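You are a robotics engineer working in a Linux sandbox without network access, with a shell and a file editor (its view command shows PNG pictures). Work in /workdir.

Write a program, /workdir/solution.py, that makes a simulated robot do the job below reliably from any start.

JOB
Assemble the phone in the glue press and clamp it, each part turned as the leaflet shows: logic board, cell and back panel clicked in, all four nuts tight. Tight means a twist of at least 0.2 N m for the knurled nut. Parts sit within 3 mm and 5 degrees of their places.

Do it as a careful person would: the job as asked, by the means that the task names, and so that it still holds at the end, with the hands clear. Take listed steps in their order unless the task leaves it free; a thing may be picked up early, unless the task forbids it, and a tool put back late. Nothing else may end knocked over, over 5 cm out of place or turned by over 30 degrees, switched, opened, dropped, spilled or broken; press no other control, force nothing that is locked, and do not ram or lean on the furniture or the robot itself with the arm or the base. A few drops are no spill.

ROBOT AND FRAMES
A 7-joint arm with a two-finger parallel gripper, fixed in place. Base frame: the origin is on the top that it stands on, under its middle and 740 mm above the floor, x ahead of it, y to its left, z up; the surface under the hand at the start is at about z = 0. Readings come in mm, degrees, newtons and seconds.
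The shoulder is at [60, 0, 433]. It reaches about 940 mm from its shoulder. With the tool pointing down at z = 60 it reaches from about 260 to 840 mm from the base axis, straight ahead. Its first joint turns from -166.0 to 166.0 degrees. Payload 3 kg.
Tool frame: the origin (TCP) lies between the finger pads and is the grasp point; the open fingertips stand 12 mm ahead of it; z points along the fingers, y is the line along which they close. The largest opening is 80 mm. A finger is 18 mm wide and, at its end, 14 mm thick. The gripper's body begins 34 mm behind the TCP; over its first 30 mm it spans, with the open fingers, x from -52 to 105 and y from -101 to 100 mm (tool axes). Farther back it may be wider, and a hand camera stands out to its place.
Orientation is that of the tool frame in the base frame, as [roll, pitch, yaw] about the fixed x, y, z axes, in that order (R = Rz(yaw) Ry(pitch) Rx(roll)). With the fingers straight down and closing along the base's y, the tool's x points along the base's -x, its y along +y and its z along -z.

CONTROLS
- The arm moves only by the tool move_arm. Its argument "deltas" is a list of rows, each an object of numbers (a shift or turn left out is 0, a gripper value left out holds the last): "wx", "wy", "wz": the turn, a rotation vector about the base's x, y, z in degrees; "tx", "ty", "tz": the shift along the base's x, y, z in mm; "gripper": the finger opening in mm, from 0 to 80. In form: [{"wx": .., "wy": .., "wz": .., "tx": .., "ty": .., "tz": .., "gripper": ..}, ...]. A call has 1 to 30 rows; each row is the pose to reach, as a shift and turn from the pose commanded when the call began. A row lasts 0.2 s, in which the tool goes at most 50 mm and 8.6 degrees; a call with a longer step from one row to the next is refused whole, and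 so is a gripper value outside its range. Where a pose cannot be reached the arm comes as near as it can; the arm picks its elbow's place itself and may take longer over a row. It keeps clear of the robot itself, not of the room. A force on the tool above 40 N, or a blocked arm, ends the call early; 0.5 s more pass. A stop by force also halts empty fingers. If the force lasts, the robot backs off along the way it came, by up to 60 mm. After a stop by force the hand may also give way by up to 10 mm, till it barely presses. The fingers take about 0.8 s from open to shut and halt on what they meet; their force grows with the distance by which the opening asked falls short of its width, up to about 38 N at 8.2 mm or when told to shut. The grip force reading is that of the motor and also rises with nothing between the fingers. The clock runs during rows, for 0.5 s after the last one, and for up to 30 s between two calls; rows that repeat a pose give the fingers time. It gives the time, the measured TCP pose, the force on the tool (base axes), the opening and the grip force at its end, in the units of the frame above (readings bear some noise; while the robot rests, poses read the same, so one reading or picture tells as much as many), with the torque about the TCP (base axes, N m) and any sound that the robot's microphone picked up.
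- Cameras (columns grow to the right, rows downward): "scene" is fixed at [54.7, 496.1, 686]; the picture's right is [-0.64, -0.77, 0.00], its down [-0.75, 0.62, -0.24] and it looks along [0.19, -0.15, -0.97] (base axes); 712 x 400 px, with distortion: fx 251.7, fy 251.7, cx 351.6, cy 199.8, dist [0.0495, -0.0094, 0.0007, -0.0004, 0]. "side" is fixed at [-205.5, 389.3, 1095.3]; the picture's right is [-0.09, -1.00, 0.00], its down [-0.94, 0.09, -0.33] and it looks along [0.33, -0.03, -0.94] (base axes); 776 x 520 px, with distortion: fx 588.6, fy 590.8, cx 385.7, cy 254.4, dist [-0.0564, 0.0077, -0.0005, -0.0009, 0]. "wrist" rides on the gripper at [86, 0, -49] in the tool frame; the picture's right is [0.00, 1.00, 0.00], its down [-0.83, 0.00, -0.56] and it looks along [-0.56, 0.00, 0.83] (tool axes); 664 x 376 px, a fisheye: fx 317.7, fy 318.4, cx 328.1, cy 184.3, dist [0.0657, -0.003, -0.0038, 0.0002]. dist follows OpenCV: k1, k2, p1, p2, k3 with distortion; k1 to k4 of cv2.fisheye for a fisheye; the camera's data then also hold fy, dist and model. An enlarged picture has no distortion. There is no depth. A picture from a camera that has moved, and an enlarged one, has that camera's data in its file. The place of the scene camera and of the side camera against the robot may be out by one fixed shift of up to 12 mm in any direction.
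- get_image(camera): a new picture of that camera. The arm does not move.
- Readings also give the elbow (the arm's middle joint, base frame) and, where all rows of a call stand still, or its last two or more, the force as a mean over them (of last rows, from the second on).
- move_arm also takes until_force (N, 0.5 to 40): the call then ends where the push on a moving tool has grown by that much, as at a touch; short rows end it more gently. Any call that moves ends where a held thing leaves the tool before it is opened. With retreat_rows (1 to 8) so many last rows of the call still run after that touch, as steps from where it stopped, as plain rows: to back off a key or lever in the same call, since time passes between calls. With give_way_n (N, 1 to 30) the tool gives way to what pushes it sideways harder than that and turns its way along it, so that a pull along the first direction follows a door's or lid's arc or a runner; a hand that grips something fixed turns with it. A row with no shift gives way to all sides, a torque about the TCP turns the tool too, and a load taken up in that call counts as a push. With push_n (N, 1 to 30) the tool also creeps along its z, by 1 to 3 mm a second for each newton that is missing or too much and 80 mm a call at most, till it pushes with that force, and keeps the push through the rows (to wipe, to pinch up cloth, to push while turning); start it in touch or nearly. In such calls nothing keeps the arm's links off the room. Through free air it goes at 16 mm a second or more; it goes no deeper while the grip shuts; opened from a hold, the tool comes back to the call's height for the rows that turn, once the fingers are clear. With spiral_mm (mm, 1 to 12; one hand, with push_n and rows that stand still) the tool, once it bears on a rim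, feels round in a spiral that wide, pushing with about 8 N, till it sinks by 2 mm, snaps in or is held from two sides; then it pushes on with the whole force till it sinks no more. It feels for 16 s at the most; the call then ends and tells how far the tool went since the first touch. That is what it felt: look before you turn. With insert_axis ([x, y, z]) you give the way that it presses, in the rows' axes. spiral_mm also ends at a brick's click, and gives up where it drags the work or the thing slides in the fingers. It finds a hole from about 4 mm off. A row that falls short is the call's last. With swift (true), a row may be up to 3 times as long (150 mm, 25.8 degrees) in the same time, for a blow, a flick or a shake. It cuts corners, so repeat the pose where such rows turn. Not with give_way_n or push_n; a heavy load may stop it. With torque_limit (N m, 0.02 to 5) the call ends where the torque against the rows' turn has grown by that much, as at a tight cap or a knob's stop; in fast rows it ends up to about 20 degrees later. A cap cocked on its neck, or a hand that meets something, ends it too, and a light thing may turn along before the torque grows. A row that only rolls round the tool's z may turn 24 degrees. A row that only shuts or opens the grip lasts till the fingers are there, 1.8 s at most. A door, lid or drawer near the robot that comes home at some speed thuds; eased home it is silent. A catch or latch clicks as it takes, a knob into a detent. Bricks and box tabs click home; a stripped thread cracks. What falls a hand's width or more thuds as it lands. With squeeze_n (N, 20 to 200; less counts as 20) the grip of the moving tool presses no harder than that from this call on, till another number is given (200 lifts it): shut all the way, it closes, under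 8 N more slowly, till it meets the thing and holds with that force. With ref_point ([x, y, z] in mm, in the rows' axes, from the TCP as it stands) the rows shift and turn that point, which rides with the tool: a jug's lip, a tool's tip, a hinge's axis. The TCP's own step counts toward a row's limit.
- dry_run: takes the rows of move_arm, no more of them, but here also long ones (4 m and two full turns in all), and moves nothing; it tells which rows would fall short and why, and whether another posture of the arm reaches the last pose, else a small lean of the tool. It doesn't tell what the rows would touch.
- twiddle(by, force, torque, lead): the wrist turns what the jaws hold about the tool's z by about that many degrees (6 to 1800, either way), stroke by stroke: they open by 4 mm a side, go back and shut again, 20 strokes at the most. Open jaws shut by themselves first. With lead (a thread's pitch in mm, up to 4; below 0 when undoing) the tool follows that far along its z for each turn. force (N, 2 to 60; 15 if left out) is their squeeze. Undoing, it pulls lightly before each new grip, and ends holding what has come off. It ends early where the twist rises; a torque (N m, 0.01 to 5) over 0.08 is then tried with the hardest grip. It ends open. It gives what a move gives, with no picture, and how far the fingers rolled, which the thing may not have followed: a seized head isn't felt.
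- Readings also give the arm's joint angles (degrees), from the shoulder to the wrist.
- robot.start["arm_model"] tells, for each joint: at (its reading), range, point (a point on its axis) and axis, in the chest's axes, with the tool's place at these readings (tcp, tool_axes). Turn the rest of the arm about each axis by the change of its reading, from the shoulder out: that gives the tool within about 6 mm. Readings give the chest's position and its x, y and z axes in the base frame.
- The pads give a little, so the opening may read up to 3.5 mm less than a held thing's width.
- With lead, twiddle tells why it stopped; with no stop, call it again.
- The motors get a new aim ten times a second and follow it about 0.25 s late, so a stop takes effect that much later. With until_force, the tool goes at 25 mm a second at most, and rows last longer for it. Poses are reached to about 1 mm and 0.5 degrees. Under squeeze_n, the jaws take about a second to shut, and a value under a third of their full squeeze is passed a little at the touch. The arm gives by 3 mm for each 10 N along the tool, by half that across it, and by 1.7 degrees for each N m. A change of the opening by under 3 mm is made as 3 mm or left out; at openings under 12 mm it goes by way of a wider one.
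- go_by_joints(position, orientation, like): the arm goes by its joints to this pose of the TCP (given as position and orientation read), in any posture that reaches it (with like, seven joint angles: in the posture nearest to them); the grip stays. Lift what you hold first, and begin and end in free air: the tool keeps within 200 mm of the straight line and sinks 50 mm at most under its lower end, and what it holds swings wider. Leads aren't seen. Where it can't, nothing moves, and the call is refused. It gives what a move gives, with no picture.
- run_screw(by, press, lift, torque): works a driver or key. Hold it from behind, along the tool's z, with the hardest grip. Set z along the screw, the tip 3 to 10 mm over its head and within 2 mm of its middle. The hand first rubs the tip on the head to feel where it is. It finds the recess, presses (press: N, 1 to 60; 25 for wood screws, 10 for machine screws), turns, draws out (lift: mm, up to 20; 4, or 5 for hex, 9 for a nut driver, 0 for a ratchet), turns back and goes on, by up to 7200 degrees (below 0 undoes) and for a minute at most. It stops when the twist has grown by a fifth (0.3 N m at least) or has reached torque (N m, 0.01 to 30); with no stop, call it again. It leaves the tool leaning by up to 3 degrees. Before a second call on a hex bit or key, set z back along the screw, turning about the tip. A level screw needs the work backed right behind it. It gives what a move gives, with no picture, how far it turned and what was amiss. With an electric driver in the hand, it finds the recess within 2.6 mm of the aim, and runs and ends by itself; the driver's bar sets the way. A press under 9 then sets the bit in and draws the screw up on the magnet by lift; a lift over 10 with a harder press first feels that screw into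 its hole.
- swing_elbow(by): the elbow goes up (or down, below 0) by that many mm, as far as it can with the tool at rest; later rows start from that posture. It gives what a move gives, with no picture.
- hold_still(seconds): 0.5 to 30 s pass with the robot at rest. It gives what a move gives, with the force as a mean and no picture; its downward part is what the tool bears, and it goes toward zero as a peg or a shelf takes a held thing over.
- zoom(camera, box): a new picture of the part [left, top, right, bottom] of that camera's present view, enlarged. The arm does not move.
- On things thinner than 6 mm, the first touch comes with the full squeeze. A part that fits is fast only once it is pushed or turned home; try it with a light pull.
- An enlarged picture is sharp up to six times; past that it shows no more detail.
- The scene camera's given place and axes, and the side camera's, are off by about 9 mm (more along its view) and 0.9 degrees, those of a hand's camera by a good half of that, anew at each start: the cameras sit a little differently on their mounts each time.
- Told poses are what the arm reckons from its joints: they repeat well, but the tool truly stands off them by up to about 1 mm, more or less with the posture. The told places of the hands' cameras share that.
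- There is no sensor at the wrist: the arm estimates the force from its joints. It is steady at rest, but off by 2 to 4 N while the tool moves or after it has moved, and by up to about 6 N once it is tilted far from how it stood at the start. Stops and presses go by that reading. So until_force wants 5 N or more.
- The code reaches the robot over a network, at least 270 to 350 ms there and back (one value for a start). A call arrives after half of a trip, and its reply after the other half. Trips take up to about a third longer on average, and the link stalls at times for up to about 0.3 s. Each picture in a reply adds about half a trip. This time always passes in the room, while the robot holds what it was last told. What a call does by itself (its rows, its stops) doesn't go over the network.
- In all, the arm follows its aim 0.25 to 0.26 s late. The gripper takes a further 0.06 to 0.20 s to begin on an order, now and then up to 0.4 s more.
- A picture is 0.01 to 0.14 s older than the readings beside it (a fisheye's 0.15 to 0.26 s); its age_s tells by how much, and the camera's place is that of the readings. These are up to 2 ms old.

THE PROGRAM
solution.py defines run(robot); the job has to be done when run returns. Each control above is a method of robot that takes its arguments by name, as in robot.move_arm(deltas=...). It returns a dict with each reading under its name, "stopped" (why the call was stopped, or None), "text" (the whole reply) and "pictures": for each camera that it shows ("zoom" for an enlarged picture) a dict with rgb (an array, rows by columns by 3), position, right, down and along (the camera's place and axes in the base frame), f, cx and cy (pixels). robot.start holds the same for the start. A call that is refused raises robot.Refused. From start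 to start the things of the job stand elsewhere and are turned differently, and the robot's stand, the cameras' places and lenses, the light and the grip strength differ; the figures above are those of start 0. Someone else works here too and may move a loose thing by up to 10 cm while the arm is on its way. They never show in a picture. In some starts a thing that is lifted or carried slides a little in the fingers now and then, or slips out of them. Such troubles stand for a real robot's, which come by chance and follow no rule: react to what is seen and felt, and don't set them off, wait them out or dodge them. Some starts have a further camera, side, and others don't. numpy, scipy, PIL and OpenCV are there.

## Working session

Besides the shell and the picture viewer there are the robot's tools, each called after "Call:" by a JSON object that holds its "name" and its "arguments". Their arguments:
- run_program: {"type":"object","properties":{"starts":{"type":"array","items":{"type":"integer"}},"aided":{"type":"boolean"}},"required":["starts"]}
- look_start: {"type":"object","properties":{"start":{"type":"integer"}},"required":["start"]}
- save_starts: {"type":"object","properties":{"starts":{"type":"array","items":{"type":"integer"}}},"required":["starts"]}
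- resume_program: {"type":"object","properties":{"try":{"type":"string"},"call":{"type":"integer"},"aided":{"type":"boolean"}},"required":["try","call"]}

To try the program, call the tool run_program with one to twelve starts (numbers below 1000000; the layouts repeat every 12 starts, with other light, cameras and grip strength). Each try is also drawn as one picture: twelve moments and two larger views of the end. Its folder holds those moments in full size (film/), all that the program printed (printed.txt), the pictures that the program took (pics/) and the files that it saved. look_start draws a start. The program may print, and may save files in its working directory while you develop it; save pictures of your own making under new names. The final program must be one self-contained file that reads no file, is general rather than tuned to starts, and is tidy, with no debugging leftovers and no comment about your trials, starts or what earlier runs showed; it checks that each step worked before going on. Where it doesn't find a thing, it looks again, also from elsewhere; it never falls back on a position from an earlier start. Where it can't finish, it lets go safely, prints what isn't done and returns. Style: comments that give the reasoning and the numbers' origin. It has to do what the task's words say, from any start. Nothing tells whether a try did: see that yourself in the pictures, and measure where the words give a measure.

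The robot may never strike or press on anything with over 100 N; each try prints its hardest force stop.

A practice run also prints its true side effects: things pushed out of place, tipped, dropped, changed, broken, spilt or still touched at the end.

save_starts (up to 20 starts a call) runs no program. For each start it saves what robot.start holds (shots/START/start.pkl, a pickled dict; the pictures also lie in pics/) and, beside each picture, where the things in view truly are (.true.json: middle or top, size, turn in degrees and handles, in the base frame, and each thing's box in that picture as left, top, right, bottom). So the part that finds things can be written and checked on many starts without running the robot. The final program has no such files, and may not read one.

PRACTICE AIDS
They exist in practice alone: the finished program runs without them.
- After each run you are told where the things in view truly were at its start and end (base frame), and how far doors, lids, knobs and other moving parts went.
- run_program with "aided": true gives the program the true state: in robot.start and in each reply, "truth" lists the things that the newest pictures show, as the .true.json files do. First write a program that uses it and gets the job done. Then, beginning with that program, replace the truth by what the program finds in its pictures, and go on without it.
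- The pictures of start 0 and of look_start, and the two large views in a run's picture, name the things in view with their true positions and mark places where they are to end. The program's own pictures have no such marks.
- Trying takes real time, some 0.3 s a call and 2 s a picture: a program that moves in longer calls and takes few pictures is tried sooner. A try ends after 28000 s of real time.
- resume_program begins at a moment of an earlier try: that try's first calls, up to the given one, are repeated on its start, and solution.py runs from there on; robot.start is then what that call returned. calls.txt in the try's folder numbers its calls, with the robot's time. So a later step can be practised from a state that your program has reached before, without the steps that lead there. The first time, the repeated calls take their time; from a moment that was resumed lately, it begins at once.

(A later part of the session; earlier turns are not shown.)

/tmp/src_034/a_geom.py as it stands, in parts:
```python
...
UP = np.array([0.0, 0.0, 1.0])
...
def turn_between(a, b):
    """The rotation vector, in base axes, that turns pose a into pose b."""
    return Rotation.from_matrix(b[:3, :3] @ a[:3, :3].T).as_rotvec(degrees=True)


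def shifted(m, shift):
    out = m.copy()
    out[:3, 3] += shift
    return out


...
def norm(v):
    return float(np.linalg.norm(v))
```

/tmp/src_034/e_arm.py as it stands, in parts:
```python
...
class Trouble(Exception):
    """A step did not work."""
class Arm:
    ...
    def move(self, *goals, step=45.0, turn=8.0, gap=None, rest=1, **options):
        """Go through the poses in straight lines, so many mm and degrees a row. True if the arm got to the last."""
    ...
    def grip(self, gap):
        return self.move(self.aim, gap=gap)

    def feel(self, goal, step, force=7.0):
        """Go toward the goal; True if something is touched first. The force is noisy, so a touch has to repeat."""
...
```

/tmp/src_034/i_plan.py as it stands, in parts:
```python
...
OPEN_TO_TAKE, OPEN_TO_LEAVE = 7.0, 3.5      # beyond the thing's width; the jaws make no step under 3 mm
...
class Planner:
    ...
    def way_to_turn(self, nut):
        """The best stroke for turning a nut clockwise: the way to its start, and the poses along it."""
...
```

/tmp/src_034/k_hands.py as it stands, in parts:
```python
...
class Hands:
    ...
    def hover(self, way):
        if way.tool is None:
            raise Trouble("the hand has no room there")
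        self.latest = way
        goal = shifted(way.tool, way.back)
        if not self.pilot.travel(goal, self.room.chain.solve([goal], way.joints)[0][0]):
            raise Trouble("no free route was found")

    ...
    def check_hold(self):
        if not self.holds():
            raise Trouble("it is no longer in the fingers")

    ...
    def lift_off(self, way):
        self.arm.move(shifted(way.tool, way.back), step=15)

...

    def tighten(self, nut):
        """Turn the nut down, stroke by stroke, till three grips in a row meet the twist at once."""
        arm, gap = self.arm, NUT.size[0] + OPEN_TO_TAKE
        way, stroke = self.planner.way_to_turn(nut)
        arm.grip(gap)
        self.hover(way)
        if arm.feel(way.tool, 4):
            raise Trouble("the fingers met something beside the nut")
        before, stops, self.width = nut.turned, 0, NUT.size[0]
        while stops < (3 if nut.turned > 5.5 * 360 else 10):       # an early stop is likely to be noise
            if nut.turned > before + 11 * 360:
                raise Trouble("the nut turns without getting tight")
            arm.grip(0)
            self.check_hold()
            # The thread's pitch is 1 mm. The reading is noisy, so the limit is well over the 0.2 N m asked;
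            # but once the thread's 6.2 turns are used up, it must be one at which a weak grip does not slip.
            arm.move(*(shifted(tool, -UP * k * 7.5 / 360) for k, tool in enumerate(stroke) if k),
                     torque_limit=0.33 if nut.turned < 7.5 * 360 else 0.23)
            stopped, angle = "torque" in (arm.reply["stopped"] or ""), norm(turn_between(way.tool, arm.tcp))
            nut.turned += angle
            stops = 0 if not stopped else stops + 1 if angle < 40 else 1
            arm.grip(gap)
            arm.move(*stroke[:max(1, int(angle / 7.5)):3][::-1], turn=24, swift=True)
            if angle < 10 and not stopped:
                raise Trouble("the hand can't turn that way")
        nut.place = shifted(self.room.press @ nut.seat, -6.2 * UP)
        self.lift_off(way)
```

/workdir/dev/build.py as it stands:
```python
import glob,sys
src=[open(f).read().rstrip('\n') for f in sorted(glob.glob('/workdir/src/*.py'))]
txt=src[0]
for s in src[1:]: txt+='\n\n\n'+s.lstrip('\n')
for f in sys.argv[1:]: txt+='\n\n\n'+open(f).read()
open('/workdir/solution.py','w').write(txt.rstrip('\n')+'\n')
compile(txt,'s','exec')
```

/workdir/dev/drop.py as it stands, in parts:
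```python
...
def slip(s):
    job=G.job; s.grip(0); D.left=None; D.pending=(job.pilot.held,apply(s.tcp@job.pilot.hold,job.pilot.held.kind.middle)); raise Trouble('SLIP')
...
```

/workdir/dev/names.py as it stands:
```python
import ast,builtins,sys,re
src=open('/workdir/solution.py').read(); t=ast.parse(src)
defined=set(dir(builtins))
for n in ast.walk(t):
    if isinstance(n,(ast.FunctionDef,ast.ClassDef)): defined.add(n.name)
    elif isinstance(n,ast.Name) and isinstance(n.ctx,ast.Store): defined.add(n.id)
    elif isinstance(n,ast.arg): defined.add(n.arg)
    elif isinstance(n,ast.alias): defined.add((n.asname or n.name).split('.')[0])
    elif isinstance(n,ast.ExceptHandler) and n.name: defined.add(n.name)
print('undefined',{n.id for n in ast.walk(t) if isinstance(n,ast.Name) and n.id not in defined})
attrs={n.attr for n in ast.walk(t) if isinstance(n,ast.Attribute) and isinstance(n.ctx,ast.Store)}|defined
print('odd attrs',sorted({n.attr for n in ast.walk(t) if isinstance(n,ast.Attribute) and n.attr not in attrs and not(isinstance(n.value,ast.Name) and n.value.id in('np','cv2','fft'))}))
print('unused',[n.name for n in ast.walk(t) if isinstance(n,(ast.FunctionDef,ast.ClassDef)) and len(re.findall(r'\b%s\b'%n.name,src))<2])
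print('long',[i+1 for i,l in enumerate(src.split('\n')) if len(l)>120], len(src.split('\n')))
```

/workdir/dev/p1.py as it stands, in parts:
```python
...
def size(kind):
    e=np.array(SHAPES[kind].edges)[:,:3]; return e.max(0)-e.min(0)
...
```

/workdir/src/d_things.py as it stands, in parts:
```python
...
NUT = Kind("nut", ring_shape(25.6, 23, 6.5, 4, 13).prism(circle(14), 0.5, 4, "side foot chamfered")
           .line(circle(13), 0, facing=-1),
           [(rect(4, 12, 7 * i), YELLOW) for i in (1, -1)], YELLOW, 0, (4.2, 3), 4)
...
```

Call:
{"name": "resume_program", "arguments": {"try": "034_start80", "call": 1334, "aided": true}}

```text
start 80: the program ran to its end; ended at 2898 s after 174 calls; force stops 0; side effects: none; picture: runs/038_start80/film.png
truly, at the start (base frame, mm): phone chassis middle [371.0, 118.0, 20.0], turned -80.0 degrees; rear camera middle [216.0, 133.0, 18.0], turned -80.0 degrees; buzzer motor middle [226.0, 73.0, 18.0], turned -80.0 degrees; ringer speaker middle [271.0, 142.0, 18.0], turned -80.0 degrees; port board middle [285.0, 83.0, 18.0], turned -80.0 degrees; pressure plate middle [241.0, -304.0, 21.0], turned -95.0 degrees; clamp bar middle [122.0, -254.0, 21.0], turned -95.0 degrees; clamp bar middle [116.0, -323.0, 21.0], turned -95.0 degrees; stop sleeve middle [404.0, -514.0, 12.0], turned -70.0 degrees; stop sleeve middle [412.0, -65.0, 12.0], turned -33.0 degrees; stop sleeve middle [497.0, -519.0, 12.0], turned 47.0 degrees; stop sleeve middle [239.0, -388.0, 20.0], turned -140.0 degrees; logic board middle [210.0, 202.0, 18.0], turned -80.0 degrees; pouch cell middle [207.0, 278.0, 18.0], turned -80.0 degrees; back panel middle [344.0, 276.0, 17.0], turned -80.0 degrees; knurled nut middle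 [318.0, -543.0, 7.0], turned 177.0 degrees
truly, at the end (base frame, mm): phone chassis middle [231.0, -100.0, 19.0], turned -90.0 degrees; pressure plate middle [230.0, -99.0, 30.0], turned -90.0 degrees; clamp bar middle [230.0, -62.0, 40.0], turned -90.0 degrees; clamp bar middle [231.0, -137.0, 40.0], turned -90.0 degrees; stop sleeve middle [184.0, -139.0, 24.0], turned 30.0 degrees; stop sleeve middle [279.0, -139.0, 24.0], turned -44.0 degrees; stop sleeve middle [184.0, -62.0, 24.0], turned -96.0 degrees; stop sleeve middle [278.0, -62.0, 24.0], turned -81.0 degrees; back panel middle [231.0, -100.0, 24.0], turned -90.0 degrees; knurled nut middle [184.0, -62.0, 52.0], turned 94.0 degrees; knurled nut middle [278.0, -62.0, 52.0], turned -159.0 degrees; knurled nut middle [184.0, -138.0, 52.0], turned -104.0 degrees; knurled nut middle [278.0, -138.0, 51.0], turned 163.0 degrees; leaflet middle [549.0, -143.0, 133.0], turned -88.0 degrees; clamp parts board middle [160.0, -367.0, 8.0], turned -95.0 degrees; phone parts board middle [289.0, 185.0, 8.0], turned -80.0 degrees
first 169
free 0.05 [6, '-', 1, 4]
free 0.1 [27, 37, '-', 23]
free 0.15 ['-', '-', '-', '-']
free 0.2 ['-', '-', '-', '-']
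free 0.25 ['-', '-', '-', '-']
free 0.3 ['-', '-', '-', '-']
held 0.3 [30, '-', '-', 3] 168
held 0.4 [2, '-', 6, '-'] 166
held 0.5 ['-', '-', 5, 4] 165
held 0.6 ['-', '-', '-', '-'] 164
held 0.7 ['-', '-', '-', '-'] 162
slide 30.3 (np.float64(0.0), 9) (np.float64(0.1), 2) (np.float64(0.1), 6) (np.float64(0.2), 14) (np.float64(0.3), 13) (np.float64(0.3), 16) (np.float64(0.5), 19) (np.float64(1.7), 20) (np.float64(2.8), 21) (np.float64(3.2), 22) (np.float64(3.3), 23) (np.float64(3.3), 27)
slide 29.5 (np.float64(0.0), 1) (np.float64(0.1), 6) (np.float64(0.1), 11) (np.float64(0.2), 11) (np.float64(0.3), 16) (np.float64(0.5), 19) (np.float64(0.6), 20) (np.float64(1.9), 20) (np.float64(2.8), 20) (np.float64(3.6), 20) (np.float64(3.7), 23) (np.float64(3.7), 28)
```

```bash
cd /workdir && cat > /tmp/e.py <<'E'
s=open('src/k_hands.py').read()
i=s.index('    def tighten(self, nut):')
s=s[:i]+'''    def turn(self, nut, stroke, **limit):
        """Make a stroke on the nut and go back with open fingers. The angle made, and whether the twist ended it."""
        arm = self.arm
        arm.grip(0)
        self.check_hold()
        arm.move(*(shifted(tool, -UP * k * 7.5 / 360) for k, tool in enumerate(stroke) if k), **limit)  # 1 mm pitch
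        angle, stopped = norm(turn_between(stroke[0], arm.tcp)), "torque" in (arm.reply["stopped"] or "")
        nut.turned += angle
        arm.grip(self.width + OPEN_TO_TAKE)
        arm.move(*stroke[:max(1, int(angle / 7.5)):3][::-1], turn=24, swift=True)
        if angle < 10 and not stopped:
            raise Trouble("the hand can't turn that way")
        return angle, stopped

    def tighten(self, nut):
        """Turn the nut down till three grips in a row meet the twist at once, and then as far as the pads hold it.

        The weakest grip slides under 20 N, which is 0.26 N m at the nut's rim; the strongest is half as strong again.
        """
        way, stroke = self.planner.way_to_turn(nut)
        before, stops, self.width = nut.turned, 0, NUT.size[0]
        self.arm.grip(self.width + OPEN_TO_TAKE)
        self.hover(way)
        if self.arm.feel(way.tool, 4):
            raise Trouble("the fingers met something beside the nut")
        while stops < (3 if nut.turned > 5.5 * 360 else 10):       # an early stop is likely to be noise
            if nut.turned > before + 11 * 360:
                raise Trouble("the nut turns without getting tight")
            # The reading is noisy, so the limit is well over the 0.2 N m asked; but once the
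            # thread's 6.2 turns are used up, it must be one at which a weak grip does not slip.
            angle, stopped = self.turn(nut, stroke, torque_limit=0.33 if nut.turned < 7.5 * 360 else 0.23)
            stops = 0 if not stopped else stops + 1 if angle < 40 else 1
        self.turn(nut, stroke[:7])      # the twist builds up within these 45 degrees, whatever the reading says
        nut.place = shifted(self.room.press @ nut.seat, -6.2 * UP)
        self.lift_off(way)
'''
open('src/k_hands.py','w').write(s)
E
python3 /tmp/e.py && python3 dev/build.py && python3 dev/names.py | tail -2
cat dev/drop.py
```

```text
unused []
long [] 2430
# ---- development: drop each part once on its way (even starts mod 24 < 12) or turn it over (else), and let the program recover
import re
S=int(re.findall(r'start(\d+)',os.getcwd())[0]); RNG=np.random.default_rng(S+int(os.path.basename(os.getcwd())[:3])*1000); FLIP=(S//12)%2==1
STOP_AT=8
class D: left=None; done=set(); data=[]
def shots(job,thing,near):
    sc,p=job.scout,job.pilot; V=[p.look(np.r_[near[:2],10],330)]
    t=trus(thing.kind,near)
    if t: L('## DROPPED',thing.kind.name,'from',near.round(),'press',apply(inv(job.room.press),t[0]['centre']).round(),'TRUE',t[0]['centre'],'t',t[0]['tilt'],'y',t[0]['yaw'],V[0].no)
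    else: L('## DROPPED',thing.kind.name,'unseen')
    save_state(job)
_gbj=Arm.go_by_joints
def slip(s):
    job=G.job; s.grip(0); D.left=None; D.pending=(job.pilot.held,apply(s.tcp@job.pilot.hold,job.pilot.held.kind.middle)); raise Trouble('SLIP')
def gbj(s,goal,like):
    if D.left is not None and G.job.pilot.held:
        q=np.linspace(s.joints,like,200); T=G.job.room.chain.forward(q)[0]; d=np.r_[0,np.cumsum(np.linalg.norm(np.diff(T[:,:3,3],axis=0),axis=1))]
        if d[-1]>D.left:
            n=int(np.searchsorted(d,D.left)); cost=d/RNG.uniform(18,40)+np.arange(200)*np.abs(q[1]-q[0]).max()/7
            ks=[int(np.searchsorted(cost,c)) for c in np.arange(cost[n],0,-1)][::-1]
            if len(ks)>20: _gbj(s,T[ks[-20]],q[ks[-20]]); ks=ks[-19:]
            more=[min(199,int(np.searchsorted(cost,cost[n]+c))) for c in (1,2)]
            rows=s.rows([T[k] for k in ks+more])
            for r in rows[-2:]: r['gripper']=min(80.,s.gap+14)
            try: s.note(s.robot.move_arm(deltas=rows))
            except s.robot.Refused: s.grip(min(80,s.gap+14))
            s.aim=s.tcp; slip(s)
        D.left-=d[-1]
    return _gbj(s,goal,like)
Arm.go_by_joints=gbj
_mh2=Scout.measure_hold
def mh2(s):
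    if D.left is not None: s.arm.grip(min(80,s.arm.gap+14)); slip(s.arm)
    return _mh2(s)
Scout.measure_hold=mh2
_rec=Job.recover
def rec(j):
    _rec(j)
    if getattr(D,'pending',None): p,D.pending=D.pending,None; shots(j,*p)
Job.recover=rec
_take=Hands.take
def take(s,thing,seat):
    kind=thing.kind; first=id(seat) not in D.done and (kind is not CHASSIS or RNG.random()<.3 and not FLIP)
    if first and FLIP:
        ups=kind.ups; kind.ups=-ups if len(ups)==1 else np.array([(1.,0,0),(-1,0,0)]) if kind.period else np.array([pose(yaw=y)[:3,0] for y in range(0,360,10)])
        old=Planner.way_to_take; s.planner.way_to_take=lambda t,p=None: old(s.planner,t)
        try: _take(s,thing,seat); D.done.add(id(seat)); s.tip_over()
        finally: kind.ups=ups; del s.planner.way_to_take
        D.pending=(thing,thing.middle); s.latest=None; raise Trouble('FLIPPED')
    _take(s,thing,seat)
    if first and s.pilot.held:
        D.done.add(id(seat)); far=norm((s.arm.tcp[:3,3]-s.room.press[:3,3])[:2])
        D.left=RNG.uniform(15,far+30) if RNG.random()<.55 else max(15,far+RNG.uniform(-110,110))
Hands.take=take
_scan=Scout.scan
def scan(s,attempt):
    if G.job is not None and attempt>0: L('!! SEEK FAILED'); raise GiveUp
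    _scan(s,attempt)
Scout.scan=scan
class GiveUp(Exception): pass
def work2(j):
    G.job=j; j.to_do=Todo(j.to_do); save_state(j)
    while j.to_do:
        name,step,*details=j.to_do[0]
        for attempt in range(8):
            try: step(*details); break
            except GiveUp: L('!! GAVE UP',name); break
            except (Trouble,j.arm.robot.Refused) as t:
                L('trouble:',t)
                try: j.recover()
                except Trouble: pass
        else: L('!! GAVE UP',name)
        if j.pilot.held: j.hands.let_go()
        D.left=None; j.to_do.pop(0); j.hands.begin_step()
Job.work=work2
```

```bash
cd /workdir && sed -i 's/begin_step/start_afresh/' dev/drop.py && for d in runs/033*; do echo -n "$(grep -c snap $d/log.txt) "; done; echo; cat dev/sum.py; python3 dev/build.py dev/hook.py
```

```text
3 3 3 3 3 3 3 3 3 3 0 3 
"""condensed view of run logs: python3 dev/sum.py 022"""
import sys,glob,re
for d in sorted(glob.glob(f'/workdir/runs/{sys.argv[1]}*')):
    L=open(d+'/log.txt').read().split('\n'); print('#',d.split('/')[-1],L[-2][:70]); last=None; cur=''
    turns=[]
    for l in L:
        b=l[12:].strip()
        if b.startswith('take ') and not b.startswith('take raised'): cur=b[5:]
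        if b.startswith('tighten ->'): turns.append(int(float(b.split()[2])))
        odd=(b.startswith('!') and 'heard: snap' not in b and not b.startswith(('! take raised','! put raised')) or b.startswith(('! take raised','! put raised')) and 'raised' not in (last or '')
             or b.startswith(('rub','seek','set_aside','find_press_again','Traceback')) or b.startswith(('measure_hold -> False','measure_press -> False','clicks -> False')) or b.startswith('inspect') and 'None' in b)
        if b.startswith('measure_hold -> True'):
            x=[float(t) for t in re.findall(r'\] \[([^\]]*)\]',b)[0].split()]
            odd=max(map(abs,x[:3]))>2 or max(map(abs,x[3:5]))>3
        if odd and b!=last: print('  ',l[:5],cur[:7],b[:125]); last=b
        elif not odd and b.startswith(('take','==')): last=None if b.startswith('==') or 'raised' in (last or '') and 0 else last
    print('   turns',turns,'snaps',sum('heard: snap' in l for l in L))
```

Call:
{"name": "run_program", "arguments": {"starts": [84,85,86,87,88,89,90,91,92,93,94,95], "aided": true}}

```text
start 84: the program ran to its end; ended at 2122 s after 972 calls; force stops 1, the hardest at 40 N; side effects: none; picture: runs/039_start84/film.png
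truly, at the start (base frame, mm): phone chassis middle [252.0, 654.0, 20.0], turned -77.0 degrees; rear camera middle [97.0, 659.0, 18.0], turned -77.0 degrees; buzzer motor middle [111.0, 600.0, 18.0], turned -77.0 degrees; ringer speaker middle [151.0, 671.0, 18.0], turned -77.0 degrees; port board middle [169.0, 614.0, 18.0], turned -77.0 degrees; pressure plate middle [351.0, 190.0, 21.0], turned -90.0 degrees; clamp bar middle [228.0, 230.0, 21.0], turned -90.0 degrees; clamp bar middle [228.0, 160.0, 21.0], turned -90.0 degrees; stop sleeve middle [326.0, -76.0, 12.0], turned 137.0 degrees; stop sleeve middle [296.0, 285.0, 12.0], turned 148.0 degrees; stop sleeve middle [299.0, 123.0, 20.0], turned 136.0 degrees; stop sleeve middle [65.0, 328.0, 12.0], turned 145.0 degrees; logic board middle [86.0, 728.0, 18.0], turned -77.0 degrees; pouch cell middle [79.0, 803.0, 18.0], turned -77.0 degrees; back panel middle [216.0, 809.0, 17.0], turned -77.0 degrees; knurled nut middle [51.0, 241.0, 7.0], turned 12.0 degrees
truly, at the end (base frame, mm): phone chassis middle [231.0, 400.0, 19.0], turned -90.0 degrees; rear camera middle [251.0, 453.0, 20.0], turned -90.0 degrees; buzzer motor middle [251.0, 435.0, 20.0], turned -91.0 degrees; ringer speaker middle [215.0, 349.0, 20.0], turned -90.0 degrees; port board middle [242.0, 350.0, 20.0], turned -90.0 degrees; pressure plate middle [232.0, 400.0, 30.0], turned -90.0 degrees; clamp bar middle [232.0, 438.0, 40.0], turned -90.0 degrees; clamp bar middle [230.0, 362.0, 40.0], turned -90.0 degrees; stop sleeve middle [184.0, 439.0, 24.0], turned -123.0 degrees; stop sleeve middle [278.0, 438.0, 24.0], turned -173.0 degrees; stop sleeve middle [278.0, 362.0, 24.0], turned 15.0 degrees; stop sleeve middle [185.0,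 362.0, 24.0], turned -174.0 degrees; logic board middle [223.0, 443.0, 20.0], turned -90.0 degrees; pouch cell middle [231.0, 392.0, 20.0], turned -90.0 degrees; back panel middle [231.0, 400.0, 24.0], turned -90.0 degrees; knurled nut middle [278.0, 362.0, 51.0], turned -49.0 degrees
cell in its place: it has slipped out of the fingers
Done.

start 85: the program ran to its end; ended at 2230 s after 1067 calls; force stops 2, the hardest at 40 N; side effects: none; picture: runs/039_start85/film.png
truly, at the start (base frame, mm): phone chassis middle [682.0, 224.0, 20.0], turned -138.0 degrees; rear camera middle [611.0, 363.0, 18.0], turned -138.0 degrees; buzzer motor middle [567.0, 323.0, 18.0], turned -138.0 degrees; ringer speaker middle [648.0, 322.0, 18.0], turned -138.0 degrees; port board middle [607.0, 278.0, 18.0], turned -138.0 degrees; pressure plate middle [383.0, -114.0, 21.0], turned -135.0 degrees; clamp bar middle [324.0, 2.0, 21.0], turned -135.0 degrees; clamp bar middle [274.0, -48.0, 21.0], turned -135.0 degrees; stop sleeve middle [308.0, -391.0, 12.0], turned -63.0 degrees; stop sleeve middle [324.0, -354.0, 12.0], turned 73.0 degrees; stop sleeve middle [225.0, -216.0, 20.0], turned 83.0 degrees; stop sleeve middle [509.0, -56.0, 12.0], turned 39.0 degrees; logic board middle [667.0, 406.0, 18.0], turned -138.0 degrees; pouch cell middle [729.0, 448.0, 18.0], turned -138.0 degrees; back panel middle [801.0, 331.0, 17.0], turned -138.0 degrees; knurled nut middle [374.0, 216.0, 7.0], turned 47.0 degrees
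truly, at the end (base frame, mm): phone chassis middle [446.0, 120.0, 19.0], turned -135.0 degrees; rear camera middle [497.0, 144.0, 20.0], turned -135.0 degrees; buzzer motor middle [485.0, 131.0, 20.0], turned -135.0 degrees; ringer speaker middle [398.0, 96.0, 20.0], turned -135.0 degrees; port board middle [418.0, 77.0, 20.0], turned -135.0 degrees; pressure plate middle [447.0, 120.0, 30.0], turned -135.0 degrees; clamp bar middle [474.0, 146.0, 40.0], turned -135.0 degrees; clamp bar middle [419.0, 93.0, 40.0], turned -135.0 degrees; stop sleeve middle [506.0, 113.0, 24.0], turned -154.0 degrees; stop sleeve middle [440.0, 180.0, 24.0], turned 163.0 degrees; stop sleeve middle [452.0, 59.0, 24.0], turned 5.0 degrees; stop sleeve middle [386.0, 126.0, 24.0], turned 49.0 degrees; logic board middle [471.0, 156.0, 20.0], turned -135.0 degrees; pouch cell middle [440.0, 115.0, 20.0], turned -135.0 degrees; back panel middle [446.0, 120.0, 24.0], turned -135.0 degrees; knurled nut middle [506.0, 113.0, 52.0], turned -101.0 degrees
Done.

start 86: the program ran to its end; ended at 2239 s after 1057 calls; force stops 1, the hardest at 40 N; side effects: none; picture: runs/039_start86/film.png
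truly, at the start (base frame, mm): phone chassis middle [652.0, -318.0, 20.0], turned -174.0 degrees; rear camera middle [675.0, -164.0, 18.0], turned -174.0 degrees; buzzer motor middle [616.0, -171.0, 18.0], turned -174.0 degrees; ringer speaker middle [681.0, -219.0, 18.0], turned -174.0 degrees; port board middle [622.0, -231.0, 18.0], turned -174.0 degrees; pressure plate middle [240.0, -351.0, 21.0], turned -180.0 degrees; clamp bar middle [280.0, -228.0, 21.0], turned 180.0 degrees; clamp bar middle [210.0, -228.0, 21.0], turned 180.0 degrees; stop sleeve middle [391.0, -130.0, 12.0], turned 85.0 degrees; stop sleeve middle [113.0, -368.0, 20.0], turned 128.0 degrees; stop sleeve middle [384.0, -80.0, 12.0], turned 74.0 degrees; stop sleeve middle [193.0, -539.0, 12.0], turned -15.0 degrees; logic board middle [745.0, -162.0, 18.0], turned -174.0 degrees; pouch cell middle [821.0, -164.0, 18.0], turned -174.0 degrees; back panel middle [811.0, -300.0, 17.0], turned -174.0 degrees; knurled nut middle [211.0, -423.0, 7.0], turned 32.0 degrees
truly, at the end (base frame, mm): phone chassis middle [450.0, -231.0, 19.0], turned 180.0 degrees; rear camera middle [503.0, -251.0, 20.0], turned 178.0 degrees; buzzer motor middle [485.0, -251.0, 20.0], turned 179.0 degrees; ringer speaker middle [399.0, -215.0, 20.0], turned 178.0 degrees; port board middle [399.0, -242.0, 20.0], turned 179.0 degrees; pressure plate middle [450.0, -231.0, 30.0], turned -180.0 degrees; clamp bar middle [488.0, -231.0, 40.0], turned 180.0 degrees; clamp bar middle [413.0, -231.0, 40.0], turned 180.0 degrees; stop sleeve middle [488.0, -184.0, 24.0], turned -145.0 degrees; stop sleeve middle [488.0, -278.0, 24.0], turned -82.0 degrees; stop sleeve middle [413.0, -278.0, 24.0], turned -86.0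 degrees; stop sleeve middle [411.0, -184.0, 24.0], turned 85.0 degrees; logic board middle [493.0, -223.0, 20.0], turned -180.0 degrees; pouch cell middle [442.0, -231.0, 20.0], turned 180.0 degrees; back panel middle [450.0, -231.0, 24.0], turned 180.0 degrees; knurled nut middle [412.0, -278.0, 51.0], turned -171.0 degrees
Done.

start 87: the program ran to its end; ended at 2284 s after 1074 calls; force stops 1, the hardest at 40 N; side effects: none; picture: runs/039_start87/film.png
truly, at the start (base frame, mm): phone chassis middle [616.0, 286.0, 20.0], turned -146.0 degrees; rear camera middle [567.0, 433.0, 18.0], turned -146.0 degrees; buzzer motor middle [517.0, 400.0, 18.0], turned -146.0 degrees; ringer speaker middle [597.0, 387.0, 18.0], turned -146.0 degrees; port board middle [550.0, 350.0, 18.0], turned -146.0 degrees; pressure plate middle [383.0, -114.0, 21.0], turned -135.0 degrees; clamp bar middle [324.0, 1.0, 21.0], turned -135.0 degrees; clamp bar middle [274.0, -48.0, 21.0], turned -135.0 degrees; stop sleeve middle [349.0, 204.0, 12.0], turned -115.0 degrees; stop sleeve middle [415.0, -351.0, 12.0], turned 114.0 degrees; stop sleeve middle [516.0, -71.0, 12.0], turned 146.0 degrees; stop sleeve middle [221.0, -69.0, 20.0], turned 25.0 degrees; logic board middle [628.0, 467.0, 18.0], turned -146.0 degrees; pouch cell middle [696.0, 500.0, 18.0], turned -146.0 degrees; back panel middle [750.0, 374.0, 17.0], turned -146.0 degrees; knurled nut middle [158.0, -316.0, 7.0], turned 125.0 degrees
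truly, at the end (base frame, mm): phone chassis middle [446.0, 119.0, 19.0], turned -135.0 degrees; rear camera middle [497.0, 142.0, 20.0], turned -135.0 degrees; buzzer motor middle [485.0, 130.0, 20.0], turned -135.0 degrees; ringer speaker middle [399.0, 95.0, 20.0], turned -135.0 degrees; port board middle [419.0, 75.0, 20.0], turned -136.0 degrees; pressure plate middle [447.0, 119.0, 30.0], turned -135.0 degrees; clamp bar middle [473.0, 147.0, 40.0], turned -135.0 degrees; clamp bar middle [419.0, 93.0, 40.0], turned -135.0 degrees; stop sleeve middle [440.0, 180.0, 24.0], turned -76.0 degrees; stop sleeve middle [387.0, 126.0, 24.0], turned 54.0 degrees; stop sleeve middle [507.0, 113.0, 24.0], turned -24.0 degrees; stop sleeve middle [452.0, 60.0, 24.0], turned -36.0 degrees; logic board middle [471.0, 155.0, 20.0], turned -135.0 degrees; pouch cell middle [441.0, 114.0, 20.0], turned -135.0 degrees; back panel middle [446.0, 119.0, 24.0], turned -135.0 degrees; knurled nut middle [506.0, 113.0, 52.0], turned 8.0 degrees
sleeve in its place: no free route was found
Done.

start 88: the program ran to its end; ended at 2274 s after 1093 calls; force stops 0; side effects: none; picture: runs/039_start88/film.png
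truly, at the start (base frame, mm): phone chassis middle [657.0, -341.0, 20.0], turned -159.0 degrees; rear camera middle [641.0, -186.0, 18.0], turned -159.0 degrees; buzzer motor middle [585.0, -207.0, 18.0], turned -159.0 degrees; ringer speaker middle [660.0, -237.0, 18.0], turned -159.0 degrees; port board middle [606.0, -263.0, 18.0], turned -159.0 degrees; pressure plate middle [161.0, -348.0, 21.0], turned 180.0 degrees; clamp bar middle [202.0, -226.0, 21.0], turned 180.0 degrees; clamp bar middle [132.0, -225.0, 21.0], turned 180.0 degrees; stop sleeve middle [274.0, -124.0, 12.0], turned 56.0 degrees; stop sleeve middle [169.0, -425.0, 12.0], turned -84.0 degrees; stop sleeve middle [413.0, -364.0, 12.0], turned -153.0 degrees; stop sleeve middle [342.0, -418.0, 12.0], turned -36.0 degrees; logic board middle [708.0, -166.0, 18.0], turned -159.0 degrees; pouch cell middle [782.0, -149.0, 18.0], turned -159.0 degrees; back panel middle [806.0, -284.0, 17.0], turned -159.0 degrees; knurled nut middle [213.0, -74.0, 7.0], turned 2.0 degrees
truly, at the end (base frame, mm): phone chassis middle [400.0, -231.0, 19.0], turned 180.0 degrees; rear camera middle [453.0, -251.0, 20.0], turned 180.0 degrees; buzzer motor middle [435.0, -251.0, 20.0], turned 179.0 degrees; ringer speaker middle [349.0, -215.0, 20.0], turned 180.0 degrees; port board middle [349.0, -243.0, 20.0], turned -180.0 degrees; pressure plate middle [400.0, -231.0, 30.0], turned 180.0 degrees; clamp bar middle [438.0, -231.0, 40.0], turned 180.0 degrees; clamp bar middle [362.0, -231.0, 40.0], turned 180.0 degrees; stop sleeve middle [362.0, -278.0, 24.0], turned 6.0 degrees; stop sleeve middle [438.0, -183.0, 24.0], turned 126.0 degrees; stop sleeve middle [438.0, -279.0, 24.0], turned -123.0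 degrees; stop sleeve middle [362.0, -184.0, 24.0], turned -15.0 degrees; logic board middle [443.0, -224.0, 20.0], turned -180.0 degrees; pouch cell middle [393.0, -231.0, 20.0], turned 180.0 degrees; back panel middle [400.0, -231.0, 24.0], turned -180.0 degrees; knurled nut middle [438.0, -184.0, 51.0], turned -77.0 degrees
Done.

start 89: the program ran to its end; ended at 2190 s after 1029 calls; force stops 0; side effects: none; picture: runs/039_start89/film.png
truly, at the start (base frame, mm): phone chassis middle [723.0, 246.0, 20.0], turned -114.0 degrees; rear camera middle [603.0, 344.0, 18.0], turned -114.0 degrees; buzzer motor middle [578.0, 289.0, 18.0], turned -114.0 degrees; ringer speaker middle [653.0, 321.0, 18.0], turned -114.0 degrees; port board middle [633.0, 264.0, 18.0], turned -114.0 degrees; pressure plate middle [386.0, -116.0, 21.0], turned -136.0 degrees; clamp bar middle [329.0, 0.0, 21.0], turned -136.0 degrees; clamp bar middle [279.0, -48.0, 21.0], turned -136.0 degrees; stop sleeve middle [396.0, -222.0, 12.0], turned 25.0 degrees; stop sleeve middle [165.0, 48.0, 12.0], turned -55.0 degrees; stop sleeve middle [269.0, -84.0, 20.0], turned 42.0 degrees; stop sleeve middle [289.0, -141.0, 20.0], turned -154.0 degrees; logic board middle [636.0, 405.0, 18.0], turned -114.0 degrees; pouch cell middle [676.0, 470.0, 18.0], turned -114.0 degrees; back panel middle [789.0, 392.0, 17.0], turned -114.0 degrees; knurled nut middle [239.0, 136.0, 7.0], turned -165.0 degrees
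truly, at the end (base frame, mm): phone chassis middle [446.0, 120.0, 19.0], turned -135.0 degrees; rear camera middle [498.0, 142.0, 20.0], turned -135.0 degrees; buzzer motor middle [485.0, 130.0, 20.0], turned -136.0 degrees; ringer speaker middle [398.0, 96.0, 20.0], turned -134.0 degrees; port board middle [418.0, 76.0, 20.0], turned -135.0 degrees; pressure plate middle [447.0, 120.0, 30.0], turned -135.0 degrees; clamp bar middle [473.0, 146.0, 40.0], turned -135.0 degrees; clamp bar middle [419.0, 92.0, 40.0], turned -135.0 degrees; stop sleeve middle [506.0, 113.0, 24.0], turned 5.0 degrees; stop sleeve middle [453.0, 60.0, 24.0], turned -85.0 degrees; stop sleeve middle [439.0, 180.0, 24.0], turned -11.0 degrees; stop sleeve middle [386.0, 127.0, 24.0], turned 94.0 degrees; logic board middle [471.0, 155.0, 20.0], turned -136.0 degrees; pouch cell middle [441.0, 114.0, 20.0], turned -135.0 degrees; back panel middle [446.0, 120.0, 24.0], turned -135.0 degrees; knurled nut middle [440.0, 180.0, 51.0], turned 153.0 degrees
Done.

start 90: the program ran to its end; ended at 2246 s after 1061 calls; force stops 1, the hardest at 40 N; side effects: none; picture: runs/039_start90/film.png
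truly, at the start (base frame, mm): phone chassis middle [723.0, 216.0, 20.0], turned -111.0 degrees; rear camera middle [598.0, 307.0, 18.0], turned -111.0 degrees; buzzer motor middle [576.0, 252.0, 18.0], turned -111.0 degrees; ringer speaker middle [649.0, 287.0, 18.0], turned -111.0 degrees; port board middle [632.0, 230.0, 18.0], turned -111.0 degrees; pressure plate middle [380.0, -97.0, 21.0], turned -133.0 degrees; clamp bar middle [317.0, 16.0, 21.0], turned -133.0 degrees; clamp bar middle [269.0, -35.0, 21.0], turned -133.0 degrees; stop sleeve middle [494.0, -50.0, 12.0], turned -67.0 degrees; stop sleeve middle [444.0, -171.0, 12.0], turned -44.0 degrees; stop sleeve middle [476.0, -5.0, 12.0], turned -92.0 degrees; stop sleeve middle [167.0, -271.0, 12.0], turned -39.0 degrees; logic board middle [628.0, 371.0, 18.0], turned -111.0 degrees; pouch cell middle [664.0, 437.0, 18.0], turned -111.0 degrees; back panel middle [781.0, 365.0, 17.0], turned -111.0 degrees; knurled nut middle [282.0, -206.0, 15.0], turned 157.0 degrees
truly, at the end (base frame, mm): phone chassis middle [446.0, 119.0, 19.0], turned -135.0 degrees; rear camera middle [497.0, 143.0, 20.0], turned -135.0 degrees; buzzer motor middle [485.0, 130.0, 20.0], turned -135.0 degrees; ringer speaker middle [399.0, 94.0, 20.0], turned -135.0 degrees; port board middle [418.0, 75.0, 20.0], turned -136.0 degrees; pressure plate middle [447.0, 120.0, 30.0], turned -135.0 degrees; clamp bar middle [472.0, 147.0, 40.0], turned -135.0 degrees; clamp bar middle [418.0, 93.0, 40.0], turned -135.0 degrees; stop sleeve middle [386.0, 125.0, 24.0], turned -66.0 degrees; stop sleeve middle [440.0, 180.0, 24.0], turned -24.0 degrees; stop sleeve middle [507.0, 113.0, 24.0], turned 98.0 degrees; stop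 sleeve middle [452.0, 59.0, 24.0], turned -110.0 degrees; logic board middle [471.0, 155.0, 20.0], turned -134.0 degrees; pouch cell middle [441.0, 114.0, 20.0], turned -135.0 degrees; back panel middle [446.0, 119.0, 24.0], turned -135.0 degrees; knurled nut middle [506.0, 113.0, 52.0], turned 117.0 degrees
sleeve in its place: it is not where it was seen
Done.

start 91: the program ran to its end; ended at 2157 s after 1078 calls; force stops 0; side effects: none; picture: runs/039_start91/film.png
truly, at the start (base frame, mm): phone chassis middle [369.0, 43.0, 20.0], turned -93.0 degrees; rear camera middle [221.0, 92.0, 18.0], turned -93.0 degrees; buzzer motor middle [218.0, 32.0, 18.0], turned -93.0 degrees; ringer speaker middle [276.0, 89.0, 18.0], turned -93.0 degrees; port board middle [278.0, 28.0, 18.0], turned -93.0 degrees; pressure plate middle [256.0, -460.0, 21.0], turned -105.0 degrees; clamp bar middle [147.0, -390.0, 21.0], turned -105.0 degrees; clamp bar middle [129.0, -458.0, 21.0], turned -105.0 degrees; stop sleeve middle [412.0, -558.0, 12.0], turned 34.0 degrees; stop sleeve middle [392.0, -244.0, 12.0], turned 152.0 degrees; stop sleeve middle [328.0, -296.0, 12.0], turned 104.0 degrees; stop sleeve middle [181.0, -434.0, 20.0], turned 59.0 degrees; logic board middle [230.0, 161.0, 18.0], turned -93.0 degrees; pouch cell middle [245.0, 236.0, 18.0], turned -93.0 degrees; back panel middle [378.0, 203.0, 17.0], turned -93.0 degrees; knurled nut middle [418.0, -705.0, 7.0], turned -102.0 degrees
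truly, at the end (base frame, mm): phone chassis middle [231.0, -200.0, 19.0], turned -90.0 degrees; rear camera middle [251.0, -147.0, 20.0], turned -90.0 degrees; buzzer motor middle [251.0, -165.0, 20.0], turned -90.0 degrees; ringer speaker middle [215.0, -251.0, 20.0], turned -90.0 degrees; port board middle [243.0, -250.0, 20.0], turned -90.0 degrees; pressure plate middle [231.0, -199.0, 30.0], turned -90.0 degrees; clamp bar middle [230.0, -162.0, 40.0], turned -90.0 degrees; clamp bar middle [230.0, -239.0, 40.0], turned -90.0 degrees; stop sleeve middle [278.0, -161.0, 24.0], turned 165.0 degrees; stop sleeve middle [279.0, -238.0, 24.0], turned 12.0 degrees; stop sleeve middle [183.0, -162.0, 24.0], turned 152.0 degrees; stop sleeve middle [185.0, -239.0, 24.0], turned -42.0 degrees; logic board middle [224.0, -157.0, 20.0], turned -90.0 degrees; pouch cell middle [231.0, -207.0, 20.0], turned -90.0 degrees; back panel middle [231.0, -200.0, 24.0], turned -90.0 degrees; knurled nut middle [184.0, -238.0, 51.0], turned 54.0 degrees
Done.

start 92: the program ran to its end; ended at 8147 s after 3397 calls; force stops 0; side effects: none; picture: runs/039_start92/film.png
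truly, at the start (base frame, mm): phone chassis middle [371.0, 118.0, 20.0], turned -80.0 degrees; rear camera middle [216.0, 133.0, 18.0], turned -80.0 degrees; buzzer motor middle [226.0, 73.0, 18.0], turned -80.0 degrees; ringer speaker middle [271.0, 142.0, 18.0], turned -80.0 degrees; port board middle [285.0, 83.0, 18.0], turned -80.0 degrees; pressure plate middle [241.0, -304.0, 21.0], turned -95.0 degrees; clamp bar middle [122.0, -254.0, 21.0], turned -95.0 degrees; clamp bar middle [116.0, -323.0, 21.0], turned -95.0 degrees; stop sleeve middle [404.0, -514.0, 12.0], turned -70.0 degrees; stop sleeve middle [412.0, -65.0, 12.0], turned -33.0 degrees; stop sleeve middle [497.0, -519.0, 12.0], turned 47.0 degrees; stop sleeve middle [239.0, -388.0, 20.0], turned -140.0 degrees; logic board middle [210.0, 202.0, 18.0], turned -80.0 degrees; pouch cell middle [207.0, 278.0, 18.0], turned -80.0 degrees; back panel middle [344.0, 276.0, 17.0], turned -80.0 degrees; knurled nut middle [318.0, -543.0, 7.0], turned 177.0 degrees
truly, at the end (base frame, mm): phone chassis middle [231.0, -100.0, 19.0], turned -90.0 degrees; rear camera middle [250.0, -47.0, 20.0], turned -90.0 degrees; buzzer motor middle [251.0, -64.0, 20.0], turned -89.0 degrees; ringer speaker middle [214.0, -150.0, 20.0], turned -90.0 degrees; port board middle [242.0, -150.0, 20.0], turned -91.0 degrees; pressure plate middle [231.0, -100.0, 30.0], turned -90.0 degrees; clamp bar middle [231.0, -138.0, 40.0], turned -90.0 degrees; clamp bar middle [231.0, -62.0, 40.0], turned -90.0 degrees; stop sleeve middle [278.0, -62.0, 24.0], turned 61.0 degrees; stop sleeve middle [278.0, -137.0, 24.0], turned -48.0 degrees; stop sleeve middle [184.0, -62.0, 24.0], turned -5.0 degrees; stop sleeve middle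 [184.0, -138.0, 24.0], turned -91.0 degrees; logic board middle [223.0, -57.0, 20.0], turned -90.0 degrees; pouch cell middle [231.0, -107.0, 20.0], turned -90.0 degrees; back panel middle [231.0, -100.0, 24.0], turned -90.0 degrees; knurled nut middle [687.0, -441.0, 13.0], turned 165.0 degrees
chassis in its place: it has to be taken another way
chassis in its place: it has to be taken another way
back panel in its place: it has slipped out of the fingers
sleeve in its place: it has to be taken another way
nut in its place: no free route was found
nut in its place: it has slipped out of the fingers
nut in its place: no nut was found
nut in its place: no nut was found
nut in its place: no nut was found
nut in its place: no nut was found
nut in its place: no nut was found
nut in its place: it is not where it was seen
nut in its place: no nut was found
nut in its place: no nut was found
nut in its place: no nut was found
nut in its place: no nut was found
nut in its place: no nut was found
nut in its place: no nut was found
nut in its place: no nut was found
nut in its place: no nut was found
nut in its place: no nut was found
nut in its place: no nut was found
nut in its place: no nut was found
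nut in its place: no nut was found
nut in its place: no nut was found
nut in its place: no nut was found
nut in its place: no nut was found
gave up on: nut in its place
Not done: nut in its place, nut tight, nut tight, nut tight, nut tight, nut tight, nut tight, nut tight, nut tight

start 93: the program ran to its end; ended at 2683 s after 1249 calls; force stops 0; side effects: none; picture: runs/039_start93/film.png
truly, at the start (base frame, mm): phone chassis middle [713.0, -267.0, 20.0], turned -166.0 degrees; rear camera middle [716.0, -112.0, 18.0], turned -166.0 degrees; buzzer motor middle [658.0, -126.0, 18.0], turned -166.0 degrees; ringer speaker middle [729.0, -165.0, 18.0], turned -166.0 degrees; port board middle [672.0, -184.0, 18.0], turned -166.0 degrees; pressure plate middle [240.0, -351.0, 21.0], turned 180.0 degrees; clamp bar middle [280.0, -228.0, 21.0], turned 180.0 degrees; clamp bar middle [210.0, -228.0, 21.0], turned 180.0 degrees; stop sleeve middle [466.0, -385.0, 12.0], turned -150.0 degrees; stop sleeve middle [495.0, -83.0, 12.0], turned 56.0 degrees; stop sleeve middle [-36.0, -203.0, 12.0], turned 164.0 degrees; stop sleeve middle [515.0, -350.0, 12.0], turned -122.0 degrees; logic board middle [785.0, -100.0, 18.0], turned -166.0 degrees; pouch cell middle [860.0, -92.0, 18.0], turned -166.0 degrees; back panel middle [868.0, -229.0, 17.0], turned -166.0 degrees; knurled nut middle [18.0, -520.0, 7.0], turned -76.0 degrees
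truly, at the end (base frame, mm): phone chassis middle [450.0, -231.0, 19.0], turned -180.0 degrees; rear camera middle [503.0, -251.0, 20.0], turned 180.0 degrees; buzzer motor middle [486.0, -251.0, 20.0], turned 180.0 degrees; ringer speaker middle [400.0, -215.0, 20.0], turned -180.0 degrees; port board middle [400.0, -243.0, 20.0], turned -180.0 degrees; pressure plate middle [450.0, -230.0, 30.0], turned 180.0 degrees; clamp bar middle [489.0, -231.0, 40.0], turned 180.0 degrees; clamp bar middle [412.0, -231.0, 40.0], turned 180.0 degrees; stop sleeve middle [488.0, -184.0, 24.0], turned -110.0 degrees; stop sleeve middle [412.0, -185.0, 24.0], turned 56.0 degrees; stop sleeve middle [411.0, -277.0, 24.0], turned -166.0 degrees; stop sleeve middle [489.0, -279.0, 24.0], turned 38.0 degrees; logic board middle [493.0, -223.0, 20.0], turned 180.0 degrees; pouch cell middle [443.0, -231.0, 20.0], turned 180.0 degrees; back panel middle [450.0, -231.0, 24.0], turned 180.0 degrees; knurled nut middle [488.0, -278.0, 51.0], turned -171.0 degrees
chassis in its place: it has slipped out of the fingers
speaker in its place: it is not where it was seen
back panel in its place: it does not lie in its seat
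sleeve in its place: the fingers did not shut on it
sleeve in its place: it is not where it was seen
Done.

start 94: the program ran to its end; ended at 2325 s after 1079 calls; force stops 1, the hardest at 40 N; side effects: none; picture: runs/039_start94/film.png
truly, at the start (base frame, mm): phone chassis middle [646.0, -262.0, 20.0], turned 177.0 degrees; rear camera middle [692.0, -114.0, 18.0], turned 177.0 degrees; buzzer motor middle [633.0, -112.0, 18.0], turned 177.0 degrees; ringer speaker middle [690.0, -169.0, 18.0], turned 177.0 degrees; port board middle [630.0, -171.0, 18.0], turned 177.0 degrees; pressure plate middle [200.0, -338.0, 21.0], turned 178.0 degrees; clamp bar middle [244.0, -216.0, 21.0], turned 178.0 degrees; clamp bar middle [174.0, -214.0, 21.0], turned 178.0 degrees; stop sleeve middle [342.0, -329.0, 12.0], turned 112.0 degrees; stop sleeve middle [337.0, -286.0, 12.0], turned 37.0 degrees; stop sleeve middle [379.0, -377.0, 12.0], turned 62.0 degrees; stop sleeve middle [133.0, -195.0, 20.0], turned 44.0 degrees; logic board middle [762.0, -123.0, 18.0], turned 177.0 degrees; pouch cell middle [837.0, -136.0, 18.0], turned 177.0 degrees; back panel middle [805.0, -270.0, 17.0], turned 177.0 degrees; knurled nut middle [295.0, -81.0, 7.0], turned -39.0 degrees
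truly, at the end (base frame, mm): phone chassis middle [450.0, -232.0, 19.0], turned 180.0 degrees; rear camera middle [503.0, -251.0, 20.0], turned 178.0 degrees; buzzer motor middle [486.0, -251.0, 20.0], turned 180.0 degrees; ringer speaker middle [400.0, -215.0, 20.0], turned -180.0 degrees; port board middle [400.0, -243.0, 20.0], turned -180.0 degrees; pressure plate middle [450.0, -231.0, 30.0], turned 180.0 degrees; clamp bar middle [488.0, -231.0, 40.0], turned 180.0 degrees; clamp bar middle [412.0, -232.0, 40.0], turned -180.0 degrees; stop sleeve middle [488.0, -279.0, 24.0], turned 152.0 degrees; stop sleeve middle [488.0, -185.0, 24.0], turned -173.0 degrees; stop sleeve middle [412.0, -183.0, 24.0], turned -77.0 degrees; stop sleeve middle [412.0, -278.0, 24.0], turned 33.0 degrees; logic board middle [493.0, -224.0, 20.0], turned -180.0 degrees; pouch cell middle [443.0, -232.0, 20.0], turned 180.0 degrees; back panel middle [450.0, -232.0, 24.0], turned 180.0 degrees; knurled nut middle [412.0, -278.0, 52.0], turned -88.0 degrees
camera in its place: it is not where it was seen
sleeve in its place: the fingers did not shut on it
sleeve in its place: it is not where it was seen
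Done.

start 95: the program ran to its end; ended at 2406 s after 1086 calls; force stops 1, the hardest at 40 N; side effects: none; picture: runs/039_start95/film.png
truly, at the start (base frame, mm): phone chassis middle [608.0, 250.0, 20.0], turned -135.0 degrees; rear camera middle [530.0, 385.0, 18.0], turned -135.0 degrees; buzzer motor middle [488.0, 342.0, 18.0], turned -135.0 degrees; ringer speaker middle [569.0, 346.0, 18.0], turned -135.0 degrees; port board middle [530.0, 300.0, 18.0], turned -135.0 degrees; pressure plate middle [383.0, -114.0, 21.0], turned -135.0 degrees; clamp bar middle [324.0, 1.0, 21.0], turned -135.0 degrees; clamp bar middle [274.0, -48.0, 21.0], turned -135.0 degrees; stop sleeve middle [313.0, 144.0, 12.0], turned -78.0 degrees; stop sleeve middle [404.0, -166.0, 12.0], turned 12.0 degrees; stop sleeve middle [523.0, 2.0, 12.0], turned 21.0 degrees; stop sleeve middle [315.0, 60.0, 20.0], turned -103.0 degrees; logic board middle [583.0, 431.0, 18.0], turned -135.0 degrees; pouch cell middle [644.0, 476.0, 18.0], turned -135.0 degrees; back panel middle [721.0, 363.0, 17.0], turned -135.0 degrees; knurled nut middle [276.0, -290.0, 8.0], turned -54.0 degrees
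truly, at the end (base frame, mm): phone chassis middle [447.0, 120.0, 19.0], turned -135.0 degrees; rear camera middle [498.0, 143.0, 20.0], turned -135.0 degrees; buzzer motor middle [485.0, 130.0, 20.0], turned -135.0 degrees; ringer speaker middle [400.0, 95.0, 20.0], turned -135.0 degrees; port board middle [420.0, 76.0, 20.0], turned -135.0 degrees; pressure plate middle [446.0, 119.0, 30.0], turned -135.0 degrees; clamp bar middle [473.0, 147.0, 40.0], turned -135.0 degrees; clamp bar middle [419.0, 93.0, 40.0], turned -135.0 degrees; stop sleeve middle [439.0, 180.0, 24.0], turned -98.0 degrees; stop sleeve middle [385.0, 126.0, 24.0], turned 172.0 degrees; stop sleeve middle [507.0, 113.0, 24.0], turned -130.0 degrees; stop sleeve middle [453.0, 60.0, 24.0], turned -162.0 degrees; logic board middle [472.0, 155.0, 20.0], turned -135.0 degrees; pouch cell middle [441.0, 114.0, 20.0], turned -135.0 degrees; back panel middle [447.0, 120.0, 24.0], turned -135.0 degrees; knurled nut middle [506.0, 113.0, 51.0], turned 151.0 degrees
logic board in its place: it has slipped out of the fingers
logic board in its place: it has to be taken another way
Done.
```

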